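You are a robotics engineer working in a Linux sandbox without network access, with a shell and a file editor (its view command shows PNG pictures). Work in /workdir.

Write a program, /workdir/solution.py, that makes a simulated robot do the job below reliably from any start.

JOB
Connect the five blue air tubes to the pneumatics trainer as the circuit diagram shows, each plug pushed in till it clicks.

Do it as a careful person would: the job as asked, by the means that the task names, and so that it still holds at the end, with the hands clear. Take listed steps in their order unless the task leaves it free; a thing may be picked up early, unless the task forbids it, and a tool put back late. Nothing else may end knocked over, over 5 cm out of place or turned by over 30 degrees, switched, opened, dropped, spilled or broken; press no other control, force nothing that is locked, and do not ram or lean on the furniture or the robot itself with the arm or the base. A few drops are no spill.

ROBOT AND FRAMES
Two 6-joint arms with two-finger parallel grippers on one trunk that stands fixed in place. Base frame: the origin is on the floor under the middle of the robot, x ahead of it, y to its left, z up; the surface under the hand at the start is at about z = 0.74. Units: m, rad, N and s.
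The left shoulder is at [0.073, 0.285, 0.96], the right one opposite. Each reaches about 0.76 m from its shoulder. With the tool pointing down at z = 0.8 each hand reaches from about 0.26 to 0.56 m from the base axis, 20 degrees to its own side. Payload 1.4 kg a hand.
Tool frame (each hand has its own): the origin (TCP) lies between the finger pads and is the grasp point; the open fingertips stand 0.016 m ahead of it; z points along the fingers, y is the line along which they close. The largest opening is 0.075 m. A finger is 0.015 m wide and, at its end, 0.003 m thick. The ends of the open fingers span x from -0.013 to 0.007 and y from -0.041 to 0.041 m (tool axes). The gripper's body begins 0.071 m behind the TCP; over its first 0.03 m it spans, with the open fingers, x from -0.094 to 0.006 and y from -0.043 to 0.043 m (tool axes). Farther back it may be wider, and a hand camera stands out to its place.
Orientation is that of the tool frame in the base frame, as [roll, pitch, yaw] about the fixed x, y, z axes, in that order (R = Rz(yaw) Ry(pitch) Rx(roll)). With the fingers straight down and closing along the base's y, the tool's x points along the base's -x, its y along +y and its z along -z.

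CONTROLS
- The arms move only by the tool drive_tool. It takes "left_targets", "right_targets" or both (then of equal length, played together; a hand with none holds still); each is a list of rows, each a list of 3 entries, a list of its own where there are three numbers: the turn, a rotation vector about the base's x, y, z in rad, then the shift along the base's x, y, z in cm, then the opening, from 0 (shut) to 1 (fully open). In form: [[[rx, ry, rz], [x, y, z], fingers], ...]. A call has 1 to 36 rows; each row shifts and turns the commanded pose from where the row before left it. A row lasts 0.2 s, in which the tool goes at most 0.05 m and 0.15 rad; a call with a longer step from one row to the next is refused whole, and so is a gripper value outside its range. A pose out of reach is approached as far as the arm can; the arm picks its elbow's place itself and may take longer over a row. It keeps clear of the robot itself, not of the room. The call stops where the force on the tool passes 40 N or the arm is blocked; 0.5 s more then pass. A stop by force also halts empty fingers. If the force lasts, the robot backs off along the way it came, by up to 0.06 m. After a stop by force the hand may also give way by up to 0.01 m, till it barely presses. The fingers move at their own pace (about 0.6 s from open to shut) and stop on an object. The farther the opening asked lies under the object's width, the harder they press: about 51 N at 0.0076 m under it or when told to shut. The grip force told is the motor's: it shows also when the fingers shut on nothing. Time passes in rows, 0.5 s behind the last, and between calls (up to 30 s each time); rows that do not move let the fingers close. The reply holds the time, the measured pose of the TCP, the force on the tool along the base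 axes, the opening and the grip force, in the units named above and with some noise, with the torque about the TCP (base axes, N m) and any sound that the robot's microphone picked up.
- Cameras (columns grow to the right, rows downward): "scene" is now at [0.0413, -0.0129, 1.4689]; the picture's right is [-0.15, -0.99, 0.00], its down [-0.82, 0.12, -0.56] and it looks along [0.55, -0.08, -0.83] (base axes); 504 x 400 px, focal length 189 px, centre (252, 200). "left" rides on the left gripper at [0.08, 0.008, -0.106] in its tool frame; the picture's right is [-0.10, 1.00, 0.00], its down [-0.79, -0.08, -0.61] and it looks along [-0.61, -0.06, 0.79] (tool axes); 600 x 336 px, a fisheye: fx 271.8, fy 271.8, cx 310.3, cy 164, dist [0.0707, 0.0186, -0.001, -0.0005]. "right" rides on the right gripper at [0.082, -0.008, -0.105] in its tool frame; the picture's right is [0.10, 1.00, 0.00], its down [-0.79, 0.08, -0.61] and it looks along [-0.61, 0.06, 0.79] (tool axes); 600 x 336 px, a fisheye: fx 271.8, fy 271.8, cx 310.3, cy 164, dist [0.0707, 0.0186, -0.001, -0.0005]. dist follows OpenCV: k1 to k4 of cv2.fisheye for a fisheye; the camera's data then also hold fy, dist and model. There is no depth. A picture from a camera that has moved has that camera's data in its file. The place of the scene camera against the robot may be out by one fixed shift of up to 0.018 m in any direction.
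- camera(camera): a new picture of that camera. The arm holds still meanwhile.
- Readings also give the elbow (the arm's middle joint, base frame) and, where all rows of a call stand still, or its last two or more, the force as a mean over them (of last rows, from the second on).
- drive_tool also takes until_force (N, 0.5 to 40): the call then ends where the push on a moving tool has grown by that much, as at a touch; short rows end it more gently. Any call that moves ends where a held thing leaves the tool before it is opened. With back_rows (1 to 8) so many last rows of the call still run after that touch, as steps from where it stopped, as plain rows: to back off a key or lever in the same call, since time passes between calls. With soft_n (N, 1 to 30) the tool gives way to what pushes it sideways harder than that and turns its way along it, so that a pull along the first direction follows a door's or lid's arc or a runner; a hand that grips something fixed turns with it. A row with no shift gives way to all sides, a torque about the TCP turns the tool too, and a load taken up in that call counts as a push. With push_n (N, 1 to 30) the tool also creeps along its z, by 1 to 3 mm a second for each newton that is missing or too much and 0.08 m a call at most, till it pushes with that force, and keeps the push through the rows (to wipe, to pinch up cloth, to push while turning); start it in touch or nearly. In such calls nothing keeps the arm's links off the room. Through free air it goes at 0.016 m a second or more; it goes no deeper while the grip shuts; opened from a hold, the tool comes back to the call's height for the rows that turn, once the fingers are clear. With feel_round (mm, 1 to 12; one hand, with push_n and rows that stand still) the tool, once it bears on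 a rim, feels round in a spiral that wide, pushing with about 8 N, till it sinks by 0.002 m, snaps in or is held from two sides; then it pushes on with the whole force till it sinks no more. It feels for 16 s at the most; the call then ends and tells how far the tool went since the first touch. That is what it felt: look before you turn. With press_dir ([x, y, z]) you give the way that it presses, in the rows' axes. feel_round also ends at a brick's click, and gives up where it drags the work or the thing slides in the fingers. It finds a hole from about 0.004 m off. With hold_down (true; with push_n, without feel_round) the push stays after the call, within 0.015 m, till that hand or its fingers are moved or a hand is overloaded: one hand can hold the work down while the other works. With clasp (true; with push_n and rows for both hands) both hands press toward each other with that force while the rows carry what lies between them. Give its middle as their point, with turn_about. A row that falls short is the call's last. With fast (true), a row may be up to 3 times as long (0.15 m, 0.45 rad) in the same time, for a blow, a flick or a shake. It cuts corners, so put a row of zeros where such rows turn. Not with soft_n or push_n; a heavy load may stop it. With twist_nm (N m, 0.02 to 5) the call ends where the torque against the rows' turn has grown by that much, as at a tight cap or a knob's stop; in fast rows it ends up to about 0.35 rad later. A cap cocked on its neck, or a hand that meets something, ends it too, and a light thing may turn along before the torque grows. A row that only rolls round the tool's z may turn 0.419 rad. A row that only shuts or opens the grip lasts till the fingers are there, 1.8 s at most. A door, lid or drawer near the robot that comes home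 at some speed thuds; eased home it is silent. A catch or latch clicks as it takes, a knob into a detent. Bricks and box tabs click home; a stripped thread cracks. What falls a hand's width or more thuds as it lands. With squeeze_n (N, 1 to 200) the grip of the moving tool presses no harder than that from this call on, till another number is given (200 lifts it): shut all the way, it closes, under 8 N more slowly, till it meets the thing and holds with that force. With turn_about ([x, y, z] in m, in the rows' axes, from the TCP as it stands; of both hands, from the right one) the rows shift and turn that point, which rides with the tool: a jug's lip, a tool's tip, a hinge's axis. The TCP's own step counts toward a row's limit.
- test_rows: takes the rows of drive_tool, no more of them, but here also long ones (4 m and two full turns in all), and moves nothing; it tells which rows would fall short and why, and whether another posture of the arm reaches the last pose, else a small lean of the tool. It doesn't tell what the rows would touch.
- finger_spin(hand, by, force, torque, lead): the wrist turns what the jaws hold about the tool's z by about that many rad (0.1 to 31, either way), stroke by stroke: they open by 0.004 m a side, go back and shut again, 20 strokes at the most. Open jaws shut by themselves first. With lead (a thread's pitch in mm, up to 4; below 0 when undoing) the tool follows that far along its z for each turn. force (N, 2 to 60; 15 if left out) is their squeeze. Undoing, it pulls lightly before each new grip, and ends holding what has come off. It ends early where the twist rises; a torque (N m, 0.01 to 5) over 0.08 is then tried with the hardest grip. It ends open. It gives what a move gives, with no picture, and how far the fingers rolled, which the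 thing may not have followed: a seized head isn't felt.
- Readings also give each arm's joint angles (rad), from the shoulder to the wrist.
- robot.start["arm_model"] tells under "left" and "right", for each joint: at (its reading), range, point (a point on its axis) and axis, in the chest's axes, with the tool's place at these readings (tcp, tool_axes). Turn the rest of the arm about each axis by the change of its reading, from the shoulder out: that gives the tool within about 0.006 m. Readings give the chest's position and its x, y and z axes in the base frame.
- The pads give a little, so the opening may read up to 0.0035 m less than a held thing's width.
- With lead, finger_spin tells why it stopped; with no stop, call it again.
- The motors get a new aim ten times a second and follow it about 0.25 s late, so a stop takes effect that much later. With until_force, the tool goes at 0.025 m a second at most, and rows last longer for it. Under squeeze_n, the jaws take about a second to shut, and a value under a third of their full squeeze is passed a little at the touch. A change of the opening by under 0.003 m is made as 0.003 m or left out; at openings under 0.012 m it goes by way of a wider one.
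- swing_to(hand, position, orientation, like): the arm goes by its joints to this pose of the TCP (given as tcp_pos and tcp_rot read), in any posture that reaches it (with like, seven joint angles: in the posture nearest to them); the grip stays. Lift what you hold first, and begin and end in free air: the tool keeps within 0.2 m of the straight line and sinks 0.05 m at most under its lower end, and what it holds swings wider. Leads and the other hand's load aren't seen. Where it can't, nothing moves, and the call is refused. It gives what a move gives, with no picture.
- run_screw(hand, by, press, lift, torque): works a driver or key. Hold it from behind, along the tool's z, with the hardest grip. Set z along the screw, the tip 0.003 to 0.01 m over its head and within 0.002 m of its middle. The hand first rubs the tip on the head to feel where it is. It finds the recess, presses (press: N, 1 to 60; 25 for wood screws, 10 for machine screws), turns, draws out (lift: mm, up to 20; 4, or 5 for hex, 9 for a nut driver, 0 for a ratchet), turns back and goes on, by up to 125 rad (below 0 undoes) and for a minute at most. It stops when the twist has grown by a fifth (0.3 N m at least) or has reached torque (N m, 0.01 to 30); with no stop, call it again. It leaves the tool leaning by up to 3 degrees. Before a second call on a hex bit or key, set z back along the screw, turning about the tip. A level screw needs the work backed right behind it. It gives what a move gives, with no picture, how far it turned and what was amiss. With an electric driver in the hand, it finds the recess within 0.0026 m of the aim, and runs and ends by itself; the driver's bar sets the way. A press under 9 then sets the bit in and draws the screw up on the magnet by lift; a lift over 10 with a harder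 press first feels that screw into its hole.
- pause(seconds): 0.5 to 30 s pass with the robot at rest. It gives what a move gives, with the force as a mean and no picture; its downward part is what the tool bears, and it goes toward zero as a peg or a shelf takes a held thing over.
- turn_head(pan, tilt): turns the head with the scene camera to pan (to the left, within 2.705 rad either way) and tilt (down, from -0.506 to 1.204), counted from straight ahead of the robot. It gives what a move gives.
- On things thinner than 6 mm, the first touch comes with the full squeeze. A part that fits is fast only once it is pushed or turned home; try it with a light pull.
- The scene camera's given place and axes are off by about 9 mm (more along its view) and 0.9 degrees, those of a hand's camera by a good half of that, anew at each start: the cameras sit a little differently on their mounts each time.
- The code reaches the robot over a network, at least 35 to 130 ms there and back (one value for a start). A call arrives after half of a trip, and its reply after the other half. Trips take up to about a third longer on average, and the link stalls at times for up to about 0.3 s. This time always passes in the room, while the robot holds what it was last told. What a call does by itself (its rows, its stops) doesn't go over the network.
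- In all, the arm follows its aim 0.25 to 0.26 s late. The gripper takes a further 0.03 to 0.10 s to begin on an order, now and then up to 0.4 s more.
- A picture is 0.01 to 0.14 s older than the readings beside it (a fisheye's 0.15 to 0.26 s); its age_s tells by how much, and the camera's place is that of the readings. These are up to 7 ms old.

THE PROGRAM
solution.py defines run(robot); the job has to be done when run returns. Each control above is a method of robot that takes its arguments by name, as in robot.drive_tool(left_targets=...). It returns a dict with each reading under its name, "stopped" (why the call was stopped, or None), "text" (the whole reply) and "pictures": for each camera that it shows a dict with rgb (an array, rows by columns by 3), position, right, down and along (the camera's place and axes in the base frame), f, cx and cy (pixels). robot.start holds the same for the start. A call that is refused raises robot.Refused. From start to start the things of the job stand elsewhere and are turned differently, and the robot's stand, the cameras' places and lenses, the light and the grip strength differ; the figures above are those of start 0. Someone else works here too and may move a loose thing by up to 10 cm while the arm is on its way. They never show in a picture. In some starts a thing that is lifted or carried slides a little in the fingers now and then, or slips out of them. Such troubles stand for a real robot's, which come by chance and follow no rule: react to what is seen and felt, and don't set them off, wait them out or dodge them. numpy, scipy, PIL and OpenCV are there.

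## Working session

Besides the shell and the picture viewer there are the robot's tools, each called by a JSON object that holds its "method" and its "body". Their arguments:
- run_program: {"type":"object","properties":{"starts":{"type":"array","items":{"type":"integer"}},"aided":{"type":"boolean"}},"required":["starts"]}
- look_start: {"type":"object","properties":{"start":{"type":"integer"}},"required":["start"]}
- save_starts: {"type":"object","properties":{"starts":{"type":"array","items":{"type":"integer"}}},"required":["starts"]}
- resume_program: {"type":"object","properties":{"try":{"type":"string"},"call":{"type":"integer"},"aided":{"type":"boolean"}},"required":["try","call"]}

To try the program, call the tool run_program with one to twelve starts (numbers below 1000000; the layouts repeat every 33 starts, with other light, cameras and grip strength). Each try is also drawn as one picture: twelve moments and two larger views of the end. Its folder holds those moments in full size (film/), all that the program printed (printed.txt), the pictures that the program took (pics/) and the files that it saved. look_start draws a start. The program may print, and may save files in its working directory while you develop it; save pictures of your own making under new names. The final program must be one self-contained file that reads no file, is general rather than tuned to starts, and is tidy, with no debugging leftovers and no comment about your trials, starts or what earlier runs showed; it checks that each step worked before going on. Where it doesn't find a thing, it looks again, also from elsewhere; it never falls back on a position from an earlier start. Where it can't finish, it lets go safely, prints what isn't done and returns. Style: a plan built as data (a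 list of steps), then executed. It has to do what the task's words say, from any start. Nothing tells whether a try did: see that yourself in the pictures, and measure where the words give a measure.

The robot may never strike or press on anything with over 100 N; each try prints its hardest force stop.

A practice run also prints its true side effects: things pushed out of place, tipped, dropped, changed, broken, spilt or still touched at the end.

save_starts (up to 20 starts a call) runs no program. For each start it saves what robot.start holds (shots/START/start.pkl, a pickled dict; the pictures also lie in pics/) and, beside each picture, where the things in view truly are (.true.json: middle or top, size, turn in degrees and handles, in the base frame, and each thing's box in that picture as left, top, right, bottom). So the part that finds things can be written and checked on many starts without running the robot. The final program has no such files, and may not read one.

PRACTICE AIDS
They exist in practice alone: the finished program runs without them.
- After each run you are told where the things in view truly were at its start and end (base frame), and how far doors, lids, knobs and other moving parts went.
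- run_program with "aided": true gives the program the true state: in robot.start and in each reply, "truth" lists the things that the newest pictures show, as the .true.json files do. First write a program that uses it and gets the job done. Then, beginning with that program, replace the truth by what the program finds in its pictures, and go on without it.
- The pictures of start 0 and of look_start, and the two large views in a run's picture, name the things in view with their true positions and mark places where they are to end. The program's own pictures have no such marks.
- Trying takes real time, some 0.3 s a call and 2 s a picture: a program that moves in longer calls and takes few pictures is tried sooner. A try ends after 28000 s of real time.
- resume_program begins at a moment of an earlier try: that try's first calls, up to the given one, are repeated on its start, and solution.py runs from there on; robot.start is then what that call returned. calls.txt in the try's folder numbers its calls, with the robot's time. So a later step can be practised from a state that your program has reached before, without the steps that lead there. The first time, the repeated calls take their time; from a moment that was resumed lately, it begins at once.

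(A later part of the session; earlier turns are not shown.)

```bash
cd /workdir; ls; ls runs | tail -20; wc -l src/*; cat build.sh; cat src/5_job.py
```

```text
am1.py
ba.py
ba2.py
ba3.py
body.py
body_push.py
build.sh
core.py
dev_cal.py
dev_log.py
dev_resume.py
dev_run.py
dev_x1.py
head.py
held.py
lib.py
mkstate.py
pics
replay.py
runs
shots
showpics.py
solution.py
src
start0
state.pkl
stats.py
t1.py
t10.py
t11.py
t12.py
t13.py
t14.py
t15.py
t16.py
t17.py
t18.py
t19.py
t2.py
t20.py
t21.py
t22.py
t23.py
t24.py
t25.py
t26.py
t27.py
t28.py
t29.py
t3.py
t4.py
t5.py
t6.py
t7.py
t8.py
t9.py
v
viz.py
018_start0
018_start11
018_start12
018_start15
018_start18
018_start24
018_start25
018_start30
018_start31
018_start5
018_start6
018_start9
019_start0
019_start9
020_start0
021_start0
022_start0
022_start24
022_start5
022_start9
  270 src/0_base.py
  322 src/1_calib.py
  321 src/2_plugs.py
  148 src/3_arm.py
   98 src/4_grasp.py
  332 src/5_job.py
   25 src/9_debug.py
 1516 total
#!/bin/bash
# ./build.sh [dev files...] : core.py = src/*.py ; solution.py = core + dev files
cd /workdir; cat src/[0-9]_*.py > core.py; cat core.py "$@" > solution.py
# ---------------------------------------------------------------- the job

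TILTS = {0.3: 0.1, 0.45: 0.0, 0.6: 0.15}
CARRY_HEIGHT = 0.065


class Job:
    def __init__(self, robot):
        self.robot = robot
        self.arms = [Arm(robot, side) for side in ("left", "right")]
        self.calibration = None
        self.circuit = None
        self.seated = set()
        self.busy = None
        self.tilts = {}

    @property
    def trainer(self):
        return self.calibration.trainer

    def landmarks(self):
        """Which ports and dots may serve to place a picture."""
        return np.array([port not in self.seated for port in range(len(PORTS))]
                        + [self.circuit is None] * len(DOTS))

    def use(self, arm):
        """Give the table to one arm; the other waits at the side."""
        if self.busy not in (None, arm):
            self.busy.park()
        self.busy = arm

    def before_trainer(self, distance, y, height, tilt, yaw=0.0):
        """A hand pose at a distance from the ports, a base y and a height over the table."""
        origin = self.trainer[:3, 3]
        heading = self.calibration.values[3]
        x = origin[0] - np.tan(heading) * (y - origin[1]) - distance
        return hand_pose([x, y, origin[2] - PORT_HEIGHT + height], tilt, heading + yaw)

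    def locate_trainer(self):
        for arm in self.arms:
            arm.park()
        for pan, tilt in ((0, 0.95), (0.25, 0.85), (-0.25, 0.85), (0, 0.7)):
            self.robot.turn_head(pan=pan, tilt=tilt)
            self.robot.pause(seconds=0.5)
            trainer = find_trainer(Shot(self.robot.camera(camera="scene")["pictures"]["scene"]))
            if trainer is not None:
                self.calibration = Calibration(trainer, {arm.side: arm.chain.usual for arm in self.arms})
                for arm in self.arms:
                    arm.calibration = self.calibration
                return
        raise Trouble("the trainer is not to be seen")

    def calibrate(self, arm):
        """Look at the trainer from far and near, and at the hand's own fingertips."""
        self.use(arm)
        inner = 0.04 * arm.sign
        outer = np.clip(apply(self.trainer, PORTS[0 if arm.sign > 0 else -1])[1], -0.42, 0.42)
        middle, inward = (inner + outer) / 2, -arm.sign
        views = [(0.17, middle, 0.25, 0.5, 0.15 * inward), (0.13, inner, 0.26, 0.95, 0),
                 (0.14, outer, 0.13, 0.45, 0.4 * inward), (0.07, outer, 0.07, 0.45, 0),
                 (0.07, middle, 0.07, 0.35, -0.15 * inward), (0.09, inner, 0.07, 0.55, 0.1 * inward),
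                 (0.20, middle, 0.07, 0.3, -0.35 * inward)]
        spare = [(0.2, middle, 0.2, 0.1, 0), (0.1, middle, 0.2, 0.7, 0.3 * inward),
                 (0.15, outer, 0.25, 0.2, 0.3 * inward)]
        backdrop, good = 0, 0
        for number, view in enumerate(views + spare):
            if number >= len(views) and good >= len(views) - 1 and arm.side in self.calibration.fingertips:
                return
            target = self.before_trainer(*view)
            if arm.room(target) < 0 or (view[2] < 0.1 and good < 2):
                debug("skip view", number, arm.room(target))
                continue
            arm.travel(target)
            sighting = arm.look(self.landmarks())
            good += len(sighting.landmarks) >= 3
            backdrop = np.maximum(backdrop, sighting.shot.rgb.mean(-1))
            tips = find_fingertips(sighting.shot, backdrop, arm.camera_in_tool)
            if tips is not None and good:
                self.calibration.add_fingertips(arm.side, sighting.shot, arm.camera_in_tool, tips)
        if good < 4 or arm.side not in self.calibration.fingertips:
            raise Trouble(f"the {arm.side} camera could not be calibrated")

    def read_circuit(self):
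        for y, height, tilt in ((0.1, 0.28, 0.9), (0.0, 0.32, 0.8), (0.2, 0.24, 1.0), (None, 0, 0)):
            clear = [sighting for sighting in self.calibration.sightings
                     if sum(i >= len(PORTS) for i in sighting.landmarks) >= 4]
            for sighting in clear:
                self.calibration.place(sighting)
            self.circuit = read_diagram([sighting.shot for sighting in clear], self.calibration.board)
            if self.circuit or y is None:
                break
            for arm in self.arms:
                self.use(arm)
                arm.travel(self.before_trainer(0.12, y * arm.sign, height, tilt))
                arm.look(self.landmarks())
        if not self.circuit:
            raise Trouble("the diagram cannot be read")

    # ------------------------------------------------------------ looking

    def port_frame(self, port):
        return self.trainer @ pose(PORTS[port])

    def arm_for(self, y):
        if self.busy is not None and y * self.busy.sign > -0.04:
            return self.busy
        return self.arms[0 if y > 0 else 1]

    def gaze(self, arm, distance, y, height, tilt):
        """A picture from the given place, or from as near to it as the arm gets."""
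        for back in np.arange(0, 1.01, 0.1):
            target = self.before_trainer(distance + back * (0.2 - distance), y + back * (0.25 * arm.sign - y),
                                         height, tilt + 0.4 * back)
            if arm.room(target) > 0.03:
                break
        arm.travel(target)
        return arm.look(self.landmarks()).shot

    def survey(self, y):
        arm = self.arm_for(y)
        self.use(arm)
        arm.rise()
        outermost = self.port_frame(0 if arm.sign > 0 else -1)[1, 3] * arm.sign - 0.04
        y = arm.sign * np.clip(arm.sign * y, 0.0, max(outermost, 0.1))
        shots = [self.gaze(arm, distance, y + aside * arm.sign, height, tilt) for distance, aside, height, tilt in
                 ((0.12, 0.07, 0.17, 0.0), (0.23, 0.09, 0.18, -0.1), (0.23, -0.08, 0.18, -0.1), (0.12, -0.06, 0.17, 0.0))]
        scene = Scene(shots, self.calibration, self.seated, [pair for pair in self.circuit if set(pair) <= self.seated])
        debug_scene(scene)
        return scene

    # ------------------------------------------------------------ choosing

    def tilts_at(self, arm, port):
        """The tilts with which an arm can push a plug into a port, with their costs."""
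        if (arm, port) not in self.tilts:
            costs = {}
            for tilt, cost in TILTS.items():
                room = arm.room(self.port_frame(port) @ hand_pose([-0.022, 0, 0.011], tilt))
                if room > 0.15:
                    costs[tilt] = cost + 2 * max(0.4 - room, 0)
            self.tilts[arm, port] = costs
        return self.tilts[arm, port]

    def grasps_for(self, scene, plug, port):
        """Grasps by either arm; one that cannot go on to the port only brings the plug nearer."""
        obstacles = scene.obstacles(plug)
        for arm in self.arms:
            grasp = best_grasp(arm, plug, obstacles, scene.table, self.tilts_at(arm, port))
            if grasp:
                grasp.port = port
            elif not self.tilts_at(arm, port):
                grasp = best_grasp(arm, plug, obstacles, scene.table, {tilt: cost + 2 for tilt, cost in TILTS.items()})
            if grasp:
                yield grasp

    def landing_cost(self, first, second, seated):
        """How badly the free plug will lie once the tube's other end is in the first port."""
        y = PORT_Y[first] + np.sign(PORT_Y[second] - PORT_Y[first]) * 0.097
        crowding = sum(max(0.05 - abs(y - PORT_Y[port]), 0) for port in seated)
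        base_y = apply(self.trainer, y * Y_AXIS)[1]
        reached = any(self.tilts_at(arm, second) and base_y * arm.sign > -0.06 for arm in self.arms)
        beyond = max(y, PORT_Y[-1] - y, 0)
        return 30 * crowding + 30 * beyond + (0 if reached else 1.5)

    def new_tube_grasps(self, scene, pair):
        held_up = [scene.partner.get(plug) for plug in scene.seated.values()]
        for plug in scene.loose:
            if plug not in held_up:
                first, second = sorted(pair, reverse=not scene.is_left_end(plug))
                for grasp in self.grasps_for(scene, plug, first):
                    grasp.cost += (self.landing_cost(first, second, self.seated)
                                   + 4 * abs(plug.centre[1] - self.port_frame(first)[1, 3])
                                   + 2 * (plug not in scene.partner) + 5 * max(0.5 - plug.score, 0))
                    yield grasp

    def other_end_grasps(self, scene, pair):
        first, second = pair if pair[0] in self.seated else pair[::-1]
        plug = scene.partner.get(scene.seated[first])
        debug("certainty", scene.certainty(scene.seated[first]))
        plug = debug_partner(scene, scene.seated[first], plug)
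        if plug:
            yield from self.grasps_for(scene, plug, second)

    # ------------------------------------------------------------ handling

    def take(self, grasp, scene):
        """Grip the plug and lift it; returns the plug's frame in the tool's."""
        arm, table_z = grasp.arm, scene.table[2, 3]
        x, y, shots = apply(inverse(scene.table), grasp.plug.centre)[0], grasp.plug.centre[1], scene.shots
        arm.opening = grasp.gap / FULL_OPENING
        if arm is not self.busy:
            self.use(arm)
            shots = [self.gaze(arm, 0.08 - x, y + aside, 0.15, 0.0) for aside in (0.08 * arm.sign, -0.06 * arm.sign)]
        hover = grasp.hand @ pose(-0.04 * Z_AXIS)
        arm.travel(shifted(hover, 0.06 * Z_AXIS), hover)
        close_up = arm.look(self.landmarks()).shot
        plug = fit_plug(shots + [close_up], grasp.plug, table_z)
        still_there = plug_scores([close_up], np.r_[plug.centre, plug.yaw, plug.pitch][None], 2.5)[0]
        debug("refit", (plug.centre - grasp.plug.centre) * 1e3, plug.score, still_there, debug_error(plug.frame))
        if np.median(still_there) < 0.25:
            raise Trouble("the plug is no longer where it was seen")
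        grasp.plug = plug
        hand = grasp.hand
        arm.approach(hand @ pose(-0.012 * Z_AXIS), 0.012 * hand[:3, 2], grasp.gap / 2 - PLUG_RADIUS - 0.002)
        arm.glide(shifted(arm.to_read(hand), arm.aim_off), stride=0.005, rest=1)
        debug("at grasp", difference(hand, arm.true) * 1e3)
        arm.grip(0.0)
        debug("closed", arm.gap, difference(hand, arm.true) * 1e3)
        if not arm.holds_plug:
            raise Trouble("the fingers did not close on the plug")
        held = inverse(arm.true) @ plug.frame
        held = pose(held[:3, 3] * [1, 0, 1], rotation(np.arctan2(-held[2, 0], held[0, 0]) * Y_AXIS))
        lifted = shifted(arm.true, [0, 0, table_z + CARRY_HEIGHT - plug.centre[2]])
        arm.travel(shifted(arm.true, 0.015 * Z_AXIS), shifted(lifted, min(-0.05 - x, 0) * X_AXIS), stride=0.02)
        return held

    def hand_for(self, held, port, tip):
        """The tool's pose that puts the held plug's tip at a place in a port's frame."""
        return self.port_frame(port) @ pose(tip - PLUG_TIP * X_AXIS) @ inverse(held)

    def see_held(self, arm, held, weights):
        shot = arm.look(self.landmarks(), holding=True).shot
        frame, scores = fit_held_plug(shot, arm.true @ held, weights)
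        debug("held", arm.gap, debug_error(arm.true @ held), debug_error(frame), scores)
        if not arm.holds_plug or scores[BLUE] < 0.25:
            raise Trouble("the plug has slipped out of the fingers")
        return inverse(arm.true) @ frame

    def present(self, arm, held, port):
        """See against the table how the plug sits in the fingers, then bring it before the port."""
        for _ in range(3):
            over_table = apply(self.port_frame(port), [-0.14, 0, CARRY_HEIGHT + 0.015 - PORT_HEIGHT])
            arm.travel(hand_pose(over_table, 0.3, self.calibration.values[3]), stride=0.025)
            held = self.see_held(arm, held, [0.4, 0.25, 0.35])
            arm.travel(self.hand_for(held, port, [-0.035, 0, 0.012]), self.hand_for(held, port, [-0.012, 0, 0]),
                       stride=0.02)
            again = self.see_held(arm, held, [0, 0.4, 0.6])
            if np.linalg.norm(apply(again, COLLAR * X_AXIS) - apply(held, COLLAR * X_AXIS)) < 0.001:
                break
        return held

    def insert(self, arm, held, port):
        """Feel for the port's mouth and push; tells whether the plug clicked."""
        frame, tip = self.port_frame(port), apply(held, PLUG_TIP * X_AXIS)
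        along = frame[:3, 0]

        def tip_place():
            return apply(inverse(frame) @ arm.true, tip)

        search = TipSearch(unit(tip_place() - (inverse(frame) @ arm.true @ arm.camera_in_tool)[:3, 3]))
        for _ in range(4):
            aim = search.best_aim()
            arm.approach(self.hand_for(held, port, aim - 0.002 * X_AXIS), 0.010 * along, 0.001, 3)
            arm.press(arm.to_read(self.hand_for(held, port, aim)), tip, along, [1.5, 3, 5, 5])
            touch = tip_place()
            search.touched(touch)
            debug("probe", aim * 1e3, touch * 1e3, search.chance(touch))
            if search.chance(touch) > 0.35:
                for force in (22, 26):
                    arm.press(shifted(arm.read, 0.003 * along), tip, along, [5, force, force, force, 5])
                    debug("pulse", force, tip_place() * 1e3, "snap" in arm.reply["text"])
                    if "snap" in arm.reply["text"]:
                        return True
                    if arm.reply["stopped"] or tip_place()[0] < touch[0] + 0.001:
                        break
                search.missed(touch)
            arm.glide(arm.read, shifted(arm.read, -(0.015 + max(tip_place()[0], 0)) * along), stride=0.02)
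            arm.travel(self.hand_for(held, port, aim - 0.012 * X_AXIS))
        return False

    def deliver(self, arm, held, port):
        for _ in range(3):
            held = self.present(arm, held, port)
            if self.insert(arm, held, port):
                self.seated.add(port)
                return
        self.put_down(arm, held, self.port_frame(port)[1, 3])
        raise Trouble(f"the plug does not go into {PORT_NAMES[port]}")

    def put_down(self, arm, held, y):
        """Lay the held plug on the table."""
        place = pose([self.trainer[0, 3] - 0.1, y, self.calibration.table[2, 3] + PLUG_RADIUS + 0.002])
        arm.travel(shifted(place, (CARRY_HEIGHT - PLUG_RADIUS) * Z_AXIS) @ inverse(held), stride=0.025)
        arm.glide(arm.to_read(place @ inverse(held)), stride=0.015, rest=1)

    def let_go(self, arm):
        arm.glide(arm.read, stride=0.02, rest=1)
        arm.grip(0.024)
        arm.glide(arm.read @ pose(-0.05 * Z_AXIS), stride=0.02)
        arm.rise()

    def plug_in(self, pair):
        """Bring one more plug into one of the pair's ports."""
        started = self.seated & set(pair)
        y = np.mean([self.port_frame(port)[1, 3] for port in pair])
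        if started:
            first, second = pair if pair[0] in started else pair[::-1]
            y = self.port_frame(first)[1, 3] + 0.05 * np.sign(PORT_Y[second] - PORT_Y[first])
        for attempt in range(4):
            scene = self.survey(y)
            options = (self.other_end_grasps if started else self.new_tube_grasps)(scene, pair)
            grasp = min(options, key=lambda option: option.cost, default=None)
            if grasp is None:
                debug("no grasp")
                y = (0.25, -0.25, 0.0, 0)[attempt]
                continue
            debug("GRASP", pair, grasp.arm.side, grasp.port, grasp.plug.centre, grasp.plug.yaw, grasp.tilt, grasp.place, grasp.gap, grasp.cost)
            if not started and abs(grasp.plug.centre[1] - y) > 0.22:
                y = grasp.plug.centre[1]
                continue
            try:
                held = self.take(grasp, scene)
                if grasp.port is None:
                    self.put_down(grasp.arm, held, -0.01 * grasp.arm.sign)
                    y = 0.0
                else:
                    self.deliver(grasp.arm, held, grasp.port)
                    return
            except Trouble as trouble:
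                debug("TROUBLE", trouble)
            finally:
                self.let_go(grasp.arm)
        raise Trouble(f"no plug for {pair}")

    def order_of_tubes(self):
        def cost(order):
            return sum(min(self.landing_cost(*ends, sum(order[:k], ())) for ends in (pair, pair[::-1]))
                       for k, pair in enumerate(order))

        return min(itertools.permutations(self.circuit), key=cost)
```

```bash
cd /workdir; cat src/3_arm.py src/4_grasp.py src/9_debug.py dev_log.py dev_run.py
```

```text
# ---------------------------------------------------------------- the arms

class Arm:
    """One arm: keeps track of its commanded pose and moves it in true coordinates."""

    STIFFNESS = np.array([80, 80, 80, 11, 10, 10])
    MAX_ROWS = 36

    def __init__(self, robot, side):
        self.robot, self.side = robot, side
        self.sign = 1 if side == "left" else -1
        chest = pose(robot.start["chest position"], orthonormal(robot.start["chest axes"]).T)
        self.chain = Chain(robot.start["arm_model"][side], chest)
        self.calibration = None
        self.play = np.zeros(6)
        self.aim_off = np.zeros(3)
        self.opening = 1.0
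        self._note(robot.start)
        self.command = self.read
        self.camera_in_tool = inverse(self.read) @ Shot(robot.start["pictures"][side]).read_frame

    def _note(self, reply):
        roll, pitch, yaw = reply[f"{self.side}_tcp_rot"]
        turn = rotation(yaw * Z_AXIS) @ rotation(pitch * Y_AXIS) @ rotation(roll * X_AXIS)
        self.read = pose(reply[f"{self.side}_tcp_pos"], turn)
        self.angles = np.array(reply[f"{self.side}_joint angles"])[self.chain.live]
        self.gap = reply[f"{self.side}_opening"]
        self.reply = reply

    def _bend(self, angles):
        if self.calibration is None:
            return np.eye(4)
        return self.calibration.bend(self.side, self.chain.posture(angles), self.play)

    @property
    def true(self):
        return self._bend(self.angles) @ self.read

    @property
    def holds_plug(self):
        return self.opening == 0 and 0.008 < self.gap < 0.0125

    def to_read(self, target):
        """The reading at which the tool truly has the given pose."""
        read = target
        for _ in range(3):
            read = inverse(self._bend(self.chain.solve(read)[0])) @ target
        return read

    def room(self, target):
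        """Least distance of a joint from its limits at a true pose; below 0 out of reach."""
        angles, error = self.chain.solve(inverse(self._bend(self.chain.solve(target)[0])) @ target)
        low, high = self.chain.limits.T
        margins = np.minimum(angles - low - [0, 0, 0.25, 0, 0, 0], high - angles)
        return margins.min() if error < 5e-4 else -1 - error

    def glide(self, *commands, stride=0.045, rest=0):
        """Straight moves through commanded poses, then rows at rest; tells whether all ran."""
        poses = [self.command]
        for command in commands:
            start, step = poses[-1], difference(poses[-1], command)
            count = int(max(np.linalg.norm(step[:3]) / stride, np.linalg.norm(step[3:]) / 0.145)) + 1
            poses += [advanced(start, step * (k + 1) / count) for k in range(count)]
        poses += poses[-1:] * rest
        steps = [difference(start, end) for start, end in zip(poses, poses[1:])]
        rows = [[step[3:].tolist(), (100 * step[:3]).tolist(), self.opening] for step in steps]
        self.command = poses[-1]
        for first in range(0, len(rows), self.MAX_ROWS):
            self._note(self.robot.drive_tool(**{f"{self.side}_targets": rows[first:first + self.MAX_ROWS]}))
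            if self.reply["stopped"]:
                debug("stopped", self.side, self.reply["stopped"])
                self.command = self.read
                return False
        return True

    def travel(self, *targets, stride=0.035):
        """Move through true poses in free air; an arm that ends far off is aimed anew."""
        reads = [self.to_read(target) for target in targets]
        for tolerance in (0.005, 0.008, 0.015):
            if self.glide(*reads, stride=stride, rest=1):
                error = difference(self.read, reads[-1])
                if np.linalg.norm(error[:3]) < tolerance and np.linalg.norm(error[3:]) < 4 * tolerance:
                    return
                debug("resync", error * 1e3)
                self.command = self.read
            reads = reads[-1:]
        raise Trouble(f"the {self.side} hand does not get where it should")

    def approach(self, target, way, tolerance, tries=4):
        """Come to a true pose along the vector `way`, again if the tool ends off that line.

        The joints stick, so each try is aimed off by a part of the errors so far.
        """
        read, along = self.to_read(target), unit(way)
        for _ in range(tries):
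            aim = shifted(read, self.aim_off)
            self.glide(shifted(aim, -way), stride=0.01)
            self.glide(aim, stride=0.004, rest=1)
            error = (read - self.read)[:3, 3]
            debug("  approach", error * 1e3)
            self.aim_off = np.clip(self.aim_off + 0.5 * error, -0.004, 0.004)
            if np.linalg.norm(np.cross(error, along)) < tolerance:
                return

    def press(self, read, point, along, forces):
        """Press with a point of the tool by aiming the soft joints past a read pose.

        The force runs through the given values, as fast as the rows allow.
        """
        angles = self.chain.solve(read)[0]
        give = along @ self.chain.jacobian(angles, apply(read, point))[:3] / self.STIFFNESS
        base = inverse(self.chain.forward(angles)[0]) @ read

        def aim(force):
            return shifted(self.chain.forward(angles + force * give)[0] @ base, self.aim_off)

        step = difference(aim(0), aim(1))
        per_row = min(0.046 / np.linalg.norm(step[:3]), 0.14 / np.linalg.norm(step[3:]))
        ramps = [np.linspace(start, end, int(abs(end - start) / per_row) + 2)[1:]
                 for start, end in zip(forces, forces[1:])]
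        self.glide(*map(aim, np.concatenate([forces[:1], *ramps])), stride=0.049)

    def grip(self, width):
        self.opening = float(width / FULL_OPENING)
        self.glide(rest=2)

    def look(self, wanted, holding=False):
        """A picture of the hand camera, placed by the landmarks that it shows."""
        shot = Shot(self.robot.camera(camera=self.side)["pictures"][self.side])
        sighting = Sighting(self.side, shot, self.chain.posture(self.angles))
        self.calibration.learn(sighting, wanted)
        self.play = self.calibration.play(sighting)
        free = gripper_mask(shot, self.camera_in_tool @ self.calibration.mount(self.side), self.gap)
        shot.layers = colour_layers(shot, self.calibration.table, free)
        if holding:
            shot.layers[..., SEEN] = 1
        return sighting

    def rise(self):
        """Straight up until the hand is clear of the trainer."""
        if self.true[2, 3] < TABLE_HEIGHT + 0.1:
            self.glide(shifted(self.read, (TABLE_HEIGHT + 0.12 - self.true[2, 3]) * Z_AXIS), stride=0.03)

    def park(self):
        self.rise()
        self.travel(hand_pose([0.27, 0.42 * self.sign, 1.0], 0.0))


# ---------------------------------------------------------------- grasps

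@dataclass
class Grasp:
    """A way to take a plug: the hand's tilt against it, the place along it, the opening."""
    arm: Arm
    plug: Plug
    tilt: float
    place: float
    gap: float
    cost: float = 0.0
    port: int = None

    @property
    def hand_on_plug(self):
        """The tool in the plug's frame, with the fingertips level with the plug's underside."""
        lowest = 0.016 * np.cos(self.tilt) + 0.0055 * np.sin(self.tilt)
        return hand_pose([self.place, 0, lowest - PLUG_RADIUS], self.tilt)

    @property
    def hand(self):
        return self.plug.frame @ self.hand_on_plug

    def hindrance(self, obstacles, table):
        """How deep the fingers, on their way down, would come into other things."""
        x, y, z = apply(inverse(self.hand), obstacles[:, :3]).T
        radius, rigid = obstacles[:, 3:].T
        front = np.interp(z, [-0.035, -0.01, 0.0085, 0.016], [-0.046, -0.024, -0.0125, -0.005])
        thickness = np.interp(z, [-0.062, -0.03, -0.008, 0.016], [0.025, 0.012, 0.004, 0.003])
        beside = np.max([front - x, x - 0.0055, z - 0.016], 0) - radius
        outside = abs(y) - self.gap / 2 - radius
        struck = np.maximum(beside, outside - np.where(rigid, thickness, 0.003))
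        brushed = np.maximum(beside, outside - thickness)
        corners = [[x, side * (self.gap / 2 + 0.004), z] for side in (-1, 1)
                   for x, z in ((0.0055, 0.016), (-0.0125, 0.0085), (-0.024, -0.01))]
        to_trainer = -apply(inverse(table) @ self.hand, corners)[:, 0].max()
        return (max(0.003 - min(struck.min(initial=1), to_trainer), 0)
                + 0.15 * max(0.003 - brushed.min(initial=1), 0))


def best_grasp(arm, plug, obstacles, table, tilts):
    """The least hindered grasp; `tilts` gives the extra cost of each tilt that may be used."""
    grasps = []
    for tilt, extra in tilts.items():
        room = arm.room(Grasp(arm, plug, tilt, -0.01, 0.03).hand)
        if room > 0.02:
            for place, gap in itertools.product((-0.010, -0.006, -0.014), (0.03, 0.024, 0.019)):
                grasp = Grasp(arm, plug, tilt, place, gap)
                grasp.cost = (400 * grasp.hindrance(obstacles, table) + extra + 2 * max(0.15 - room, 0)
                              + 40 * abs(place + 0.01) + 20 * (0.03 - gap))
                grasps.append(grasp)
    return min(grasps, key=lambda grasp: grasp.cost, default=None)


class TipSearch:
    """Where the held plug's tip truly is against where it is thought to be, as weighted guesses.

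    The camera leaves most doubt along its line of sight; each touch at the port narrows it.
    """

    MOUTH_RADIUS, FACE_RADIUS = 0.0025, 0.008
    MOUTH_DEPTH, FACE_DEPTH, WALL_DEPTH = 0.0039, 0.002, 0.013

    def __init__(self, sight, count=6000):
        random = np.random.default_rng(0)

        def scatter(usual, rare):
            spread = np.where(random.random((count, 1)) < 0.8, usual, rare)
            return spread * random.normal(size=spread.shape)

        self.errors = scatter([0.0012], [0.005]) * sight + scatter([0.0009] * 3, [0.0025] * 3)
        self.weights = np.full(count, 1 / count)

    def _radii(self, tip):
        return np.linalg.norm((tip + self.errors)[:, 1:], axis=1)

    def _weigh(self, likelihood):
        self.weights = self.weights * likelihood / (self.weights @ likelihood)

    def chance(self, tip):
        """That the tip, thought to be at this place, is in the port's mouth."""
        return self.weights @ (self._radii(tip) < self.MOUTH_RADIUS)

    def best_aim(self):
        aims = -self.errors[np.random.default_rng(0).choice(len(self.weights), 150, p=self.weights)]
        near = self.weights * (self._radii(max(aims, key=self.chance)) < self.MOUTH_RADIUS)
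        return -near @ self.errors / near.sum()

    def touched(self, tip):
        radii = self._radii(tip)
        depths = np.select([radii < self.MOUTH_RADIUS, radii < self.FACE_RADIUS],
                           [self.MOUTH_DEPTH, self.FACE_DEPTH], self.WALL_DEPTH)
        self._weigh(np.exp(-0.5 * ((tip[0] + self.errors[:, 0] - depths) / 0.0007) ** 2) + 0.003)

    def missed(self, tip):
        self._weigh(np.where(self._radii(tip) < self.MOUTH_RADIUS, 0.08, 1))




ROBOT = None
def debug(*items):
    with np.printoptions(suppress=True, precision=3, linewidth=200):
        text=' '.join(str(np.array(i) if isinstance(i, list) and i and isinstance(i[0], (float, np.floating)) else (round(float(i), 4) if isinstance(i, (float, np.floating)) else (i.round(1) if isinstance(i,np.ndarray) and i.dtype.kind=='f' and abs(i).max()>1.01 else i))) for i in items)
    if ROBOT is None: print(text)
    else: ROBOT.note(text)
def true_plugs():
    return [t for t in (getattr(ROBOT,'truth',None) or []) if t['name']=='tube plug']
def debug_error(frame):
    T=true_plugs()
    if not T: return None
    t=min(T,key=lambda t:np.linalg.norm(t['centre']-frame[:3,3]))
    return np.r_[(frame[:3,3]-t['centre'])*1e3,(np.degrees(np.arctan2(frame[1,0],frame[0,0]))-t['yaw'])%180-90,np.degrees(np.arcsin(frame[2,0])),t['tilt']-90]
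def debug_scene(scene):
    if ROBOT is not None: ROBOT.scene(scene)
def debug_partner(scene,seated,plug):
    T=true_plugs()
    if len(T)%2 or not T: return plug
    i=int(np.argmin([np.linalg.norm(t['centre']-seated.centre) for t in T])); c=np.array(T[i^1]['centre'])
    right=min(scene.loose,key=lambda p:np.linalg.norm(p.centre-c),default=None)
    if right is None or np.linalg.norm(right.centre-c)>0.012: debug('PARTNER NOT FOUND',c); return plug
    debug('partner','ok' if right is plug else 'WRONG',(c-seated.centre)*1e3,np.degrees(right.yaw))
    return right

import pickle, traceback
class Logged:
    """robot proxy that records every call"""
    def __init__(s, robot):
        global ROBOT
        ROBOT=s; s._r=robot; s.start=robot.start; s.Refused=robot.Refused; s.log=[('start',{},robot.start)]; s.truth=robot.start.get('truth'); s.notes=[]; s.scenes=[]; s.extra={}
    def __getattr__(s, name):
        def call(**kw):
            r=getattr(s._r,name)(**kw); s.log.append((name,kw,r))
            if name=='camera': s.truth=r.get('truth')
            if 'heard' in r['text'] and 'snap' not in r['text']: s.note('HEARD '+r['text'].split('heard')[1][:60])
            return r
        return call
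    def note(s,text): s.notes.append(f'{len(s.log)-1} {text}')
    def scene(s,scene):
        s.scenes.append((len(s.log)-1,[(sh.read_frame,sh.frame) for sh in scene.shots],sorted(scene.seated)))
    def dump(s,extra=None):
        open('notes.txt','w').write('\n'.join(s.notes)+'\n'); pickle.dump((s.log,dict(s.extra,scenes=s.scenes,extra=extra)),open('log.pkl','wb'))
def run(robot):
    robot=Logged(robot); job=Job(robot)
    try:
        job.locate_trainer()
        for arm in job.arms: job.calibrate(arm)
        job.read_circuit()
        order=job.order_of_tubes(); debug('order',order,job.trainer[:3,3])
        for pair in order:
            job.plug_in(pair); job.plug_in(pair)
        job.busy.park(); robot.camera(camera='scene')
    except Exception: debug(traceback.format_exc()); print(traceback.format_exc()[-200:])
    finally: print('seated',len(job.seated),'calls',len(robot.log)); robot.dump(job.calibration.values)
```

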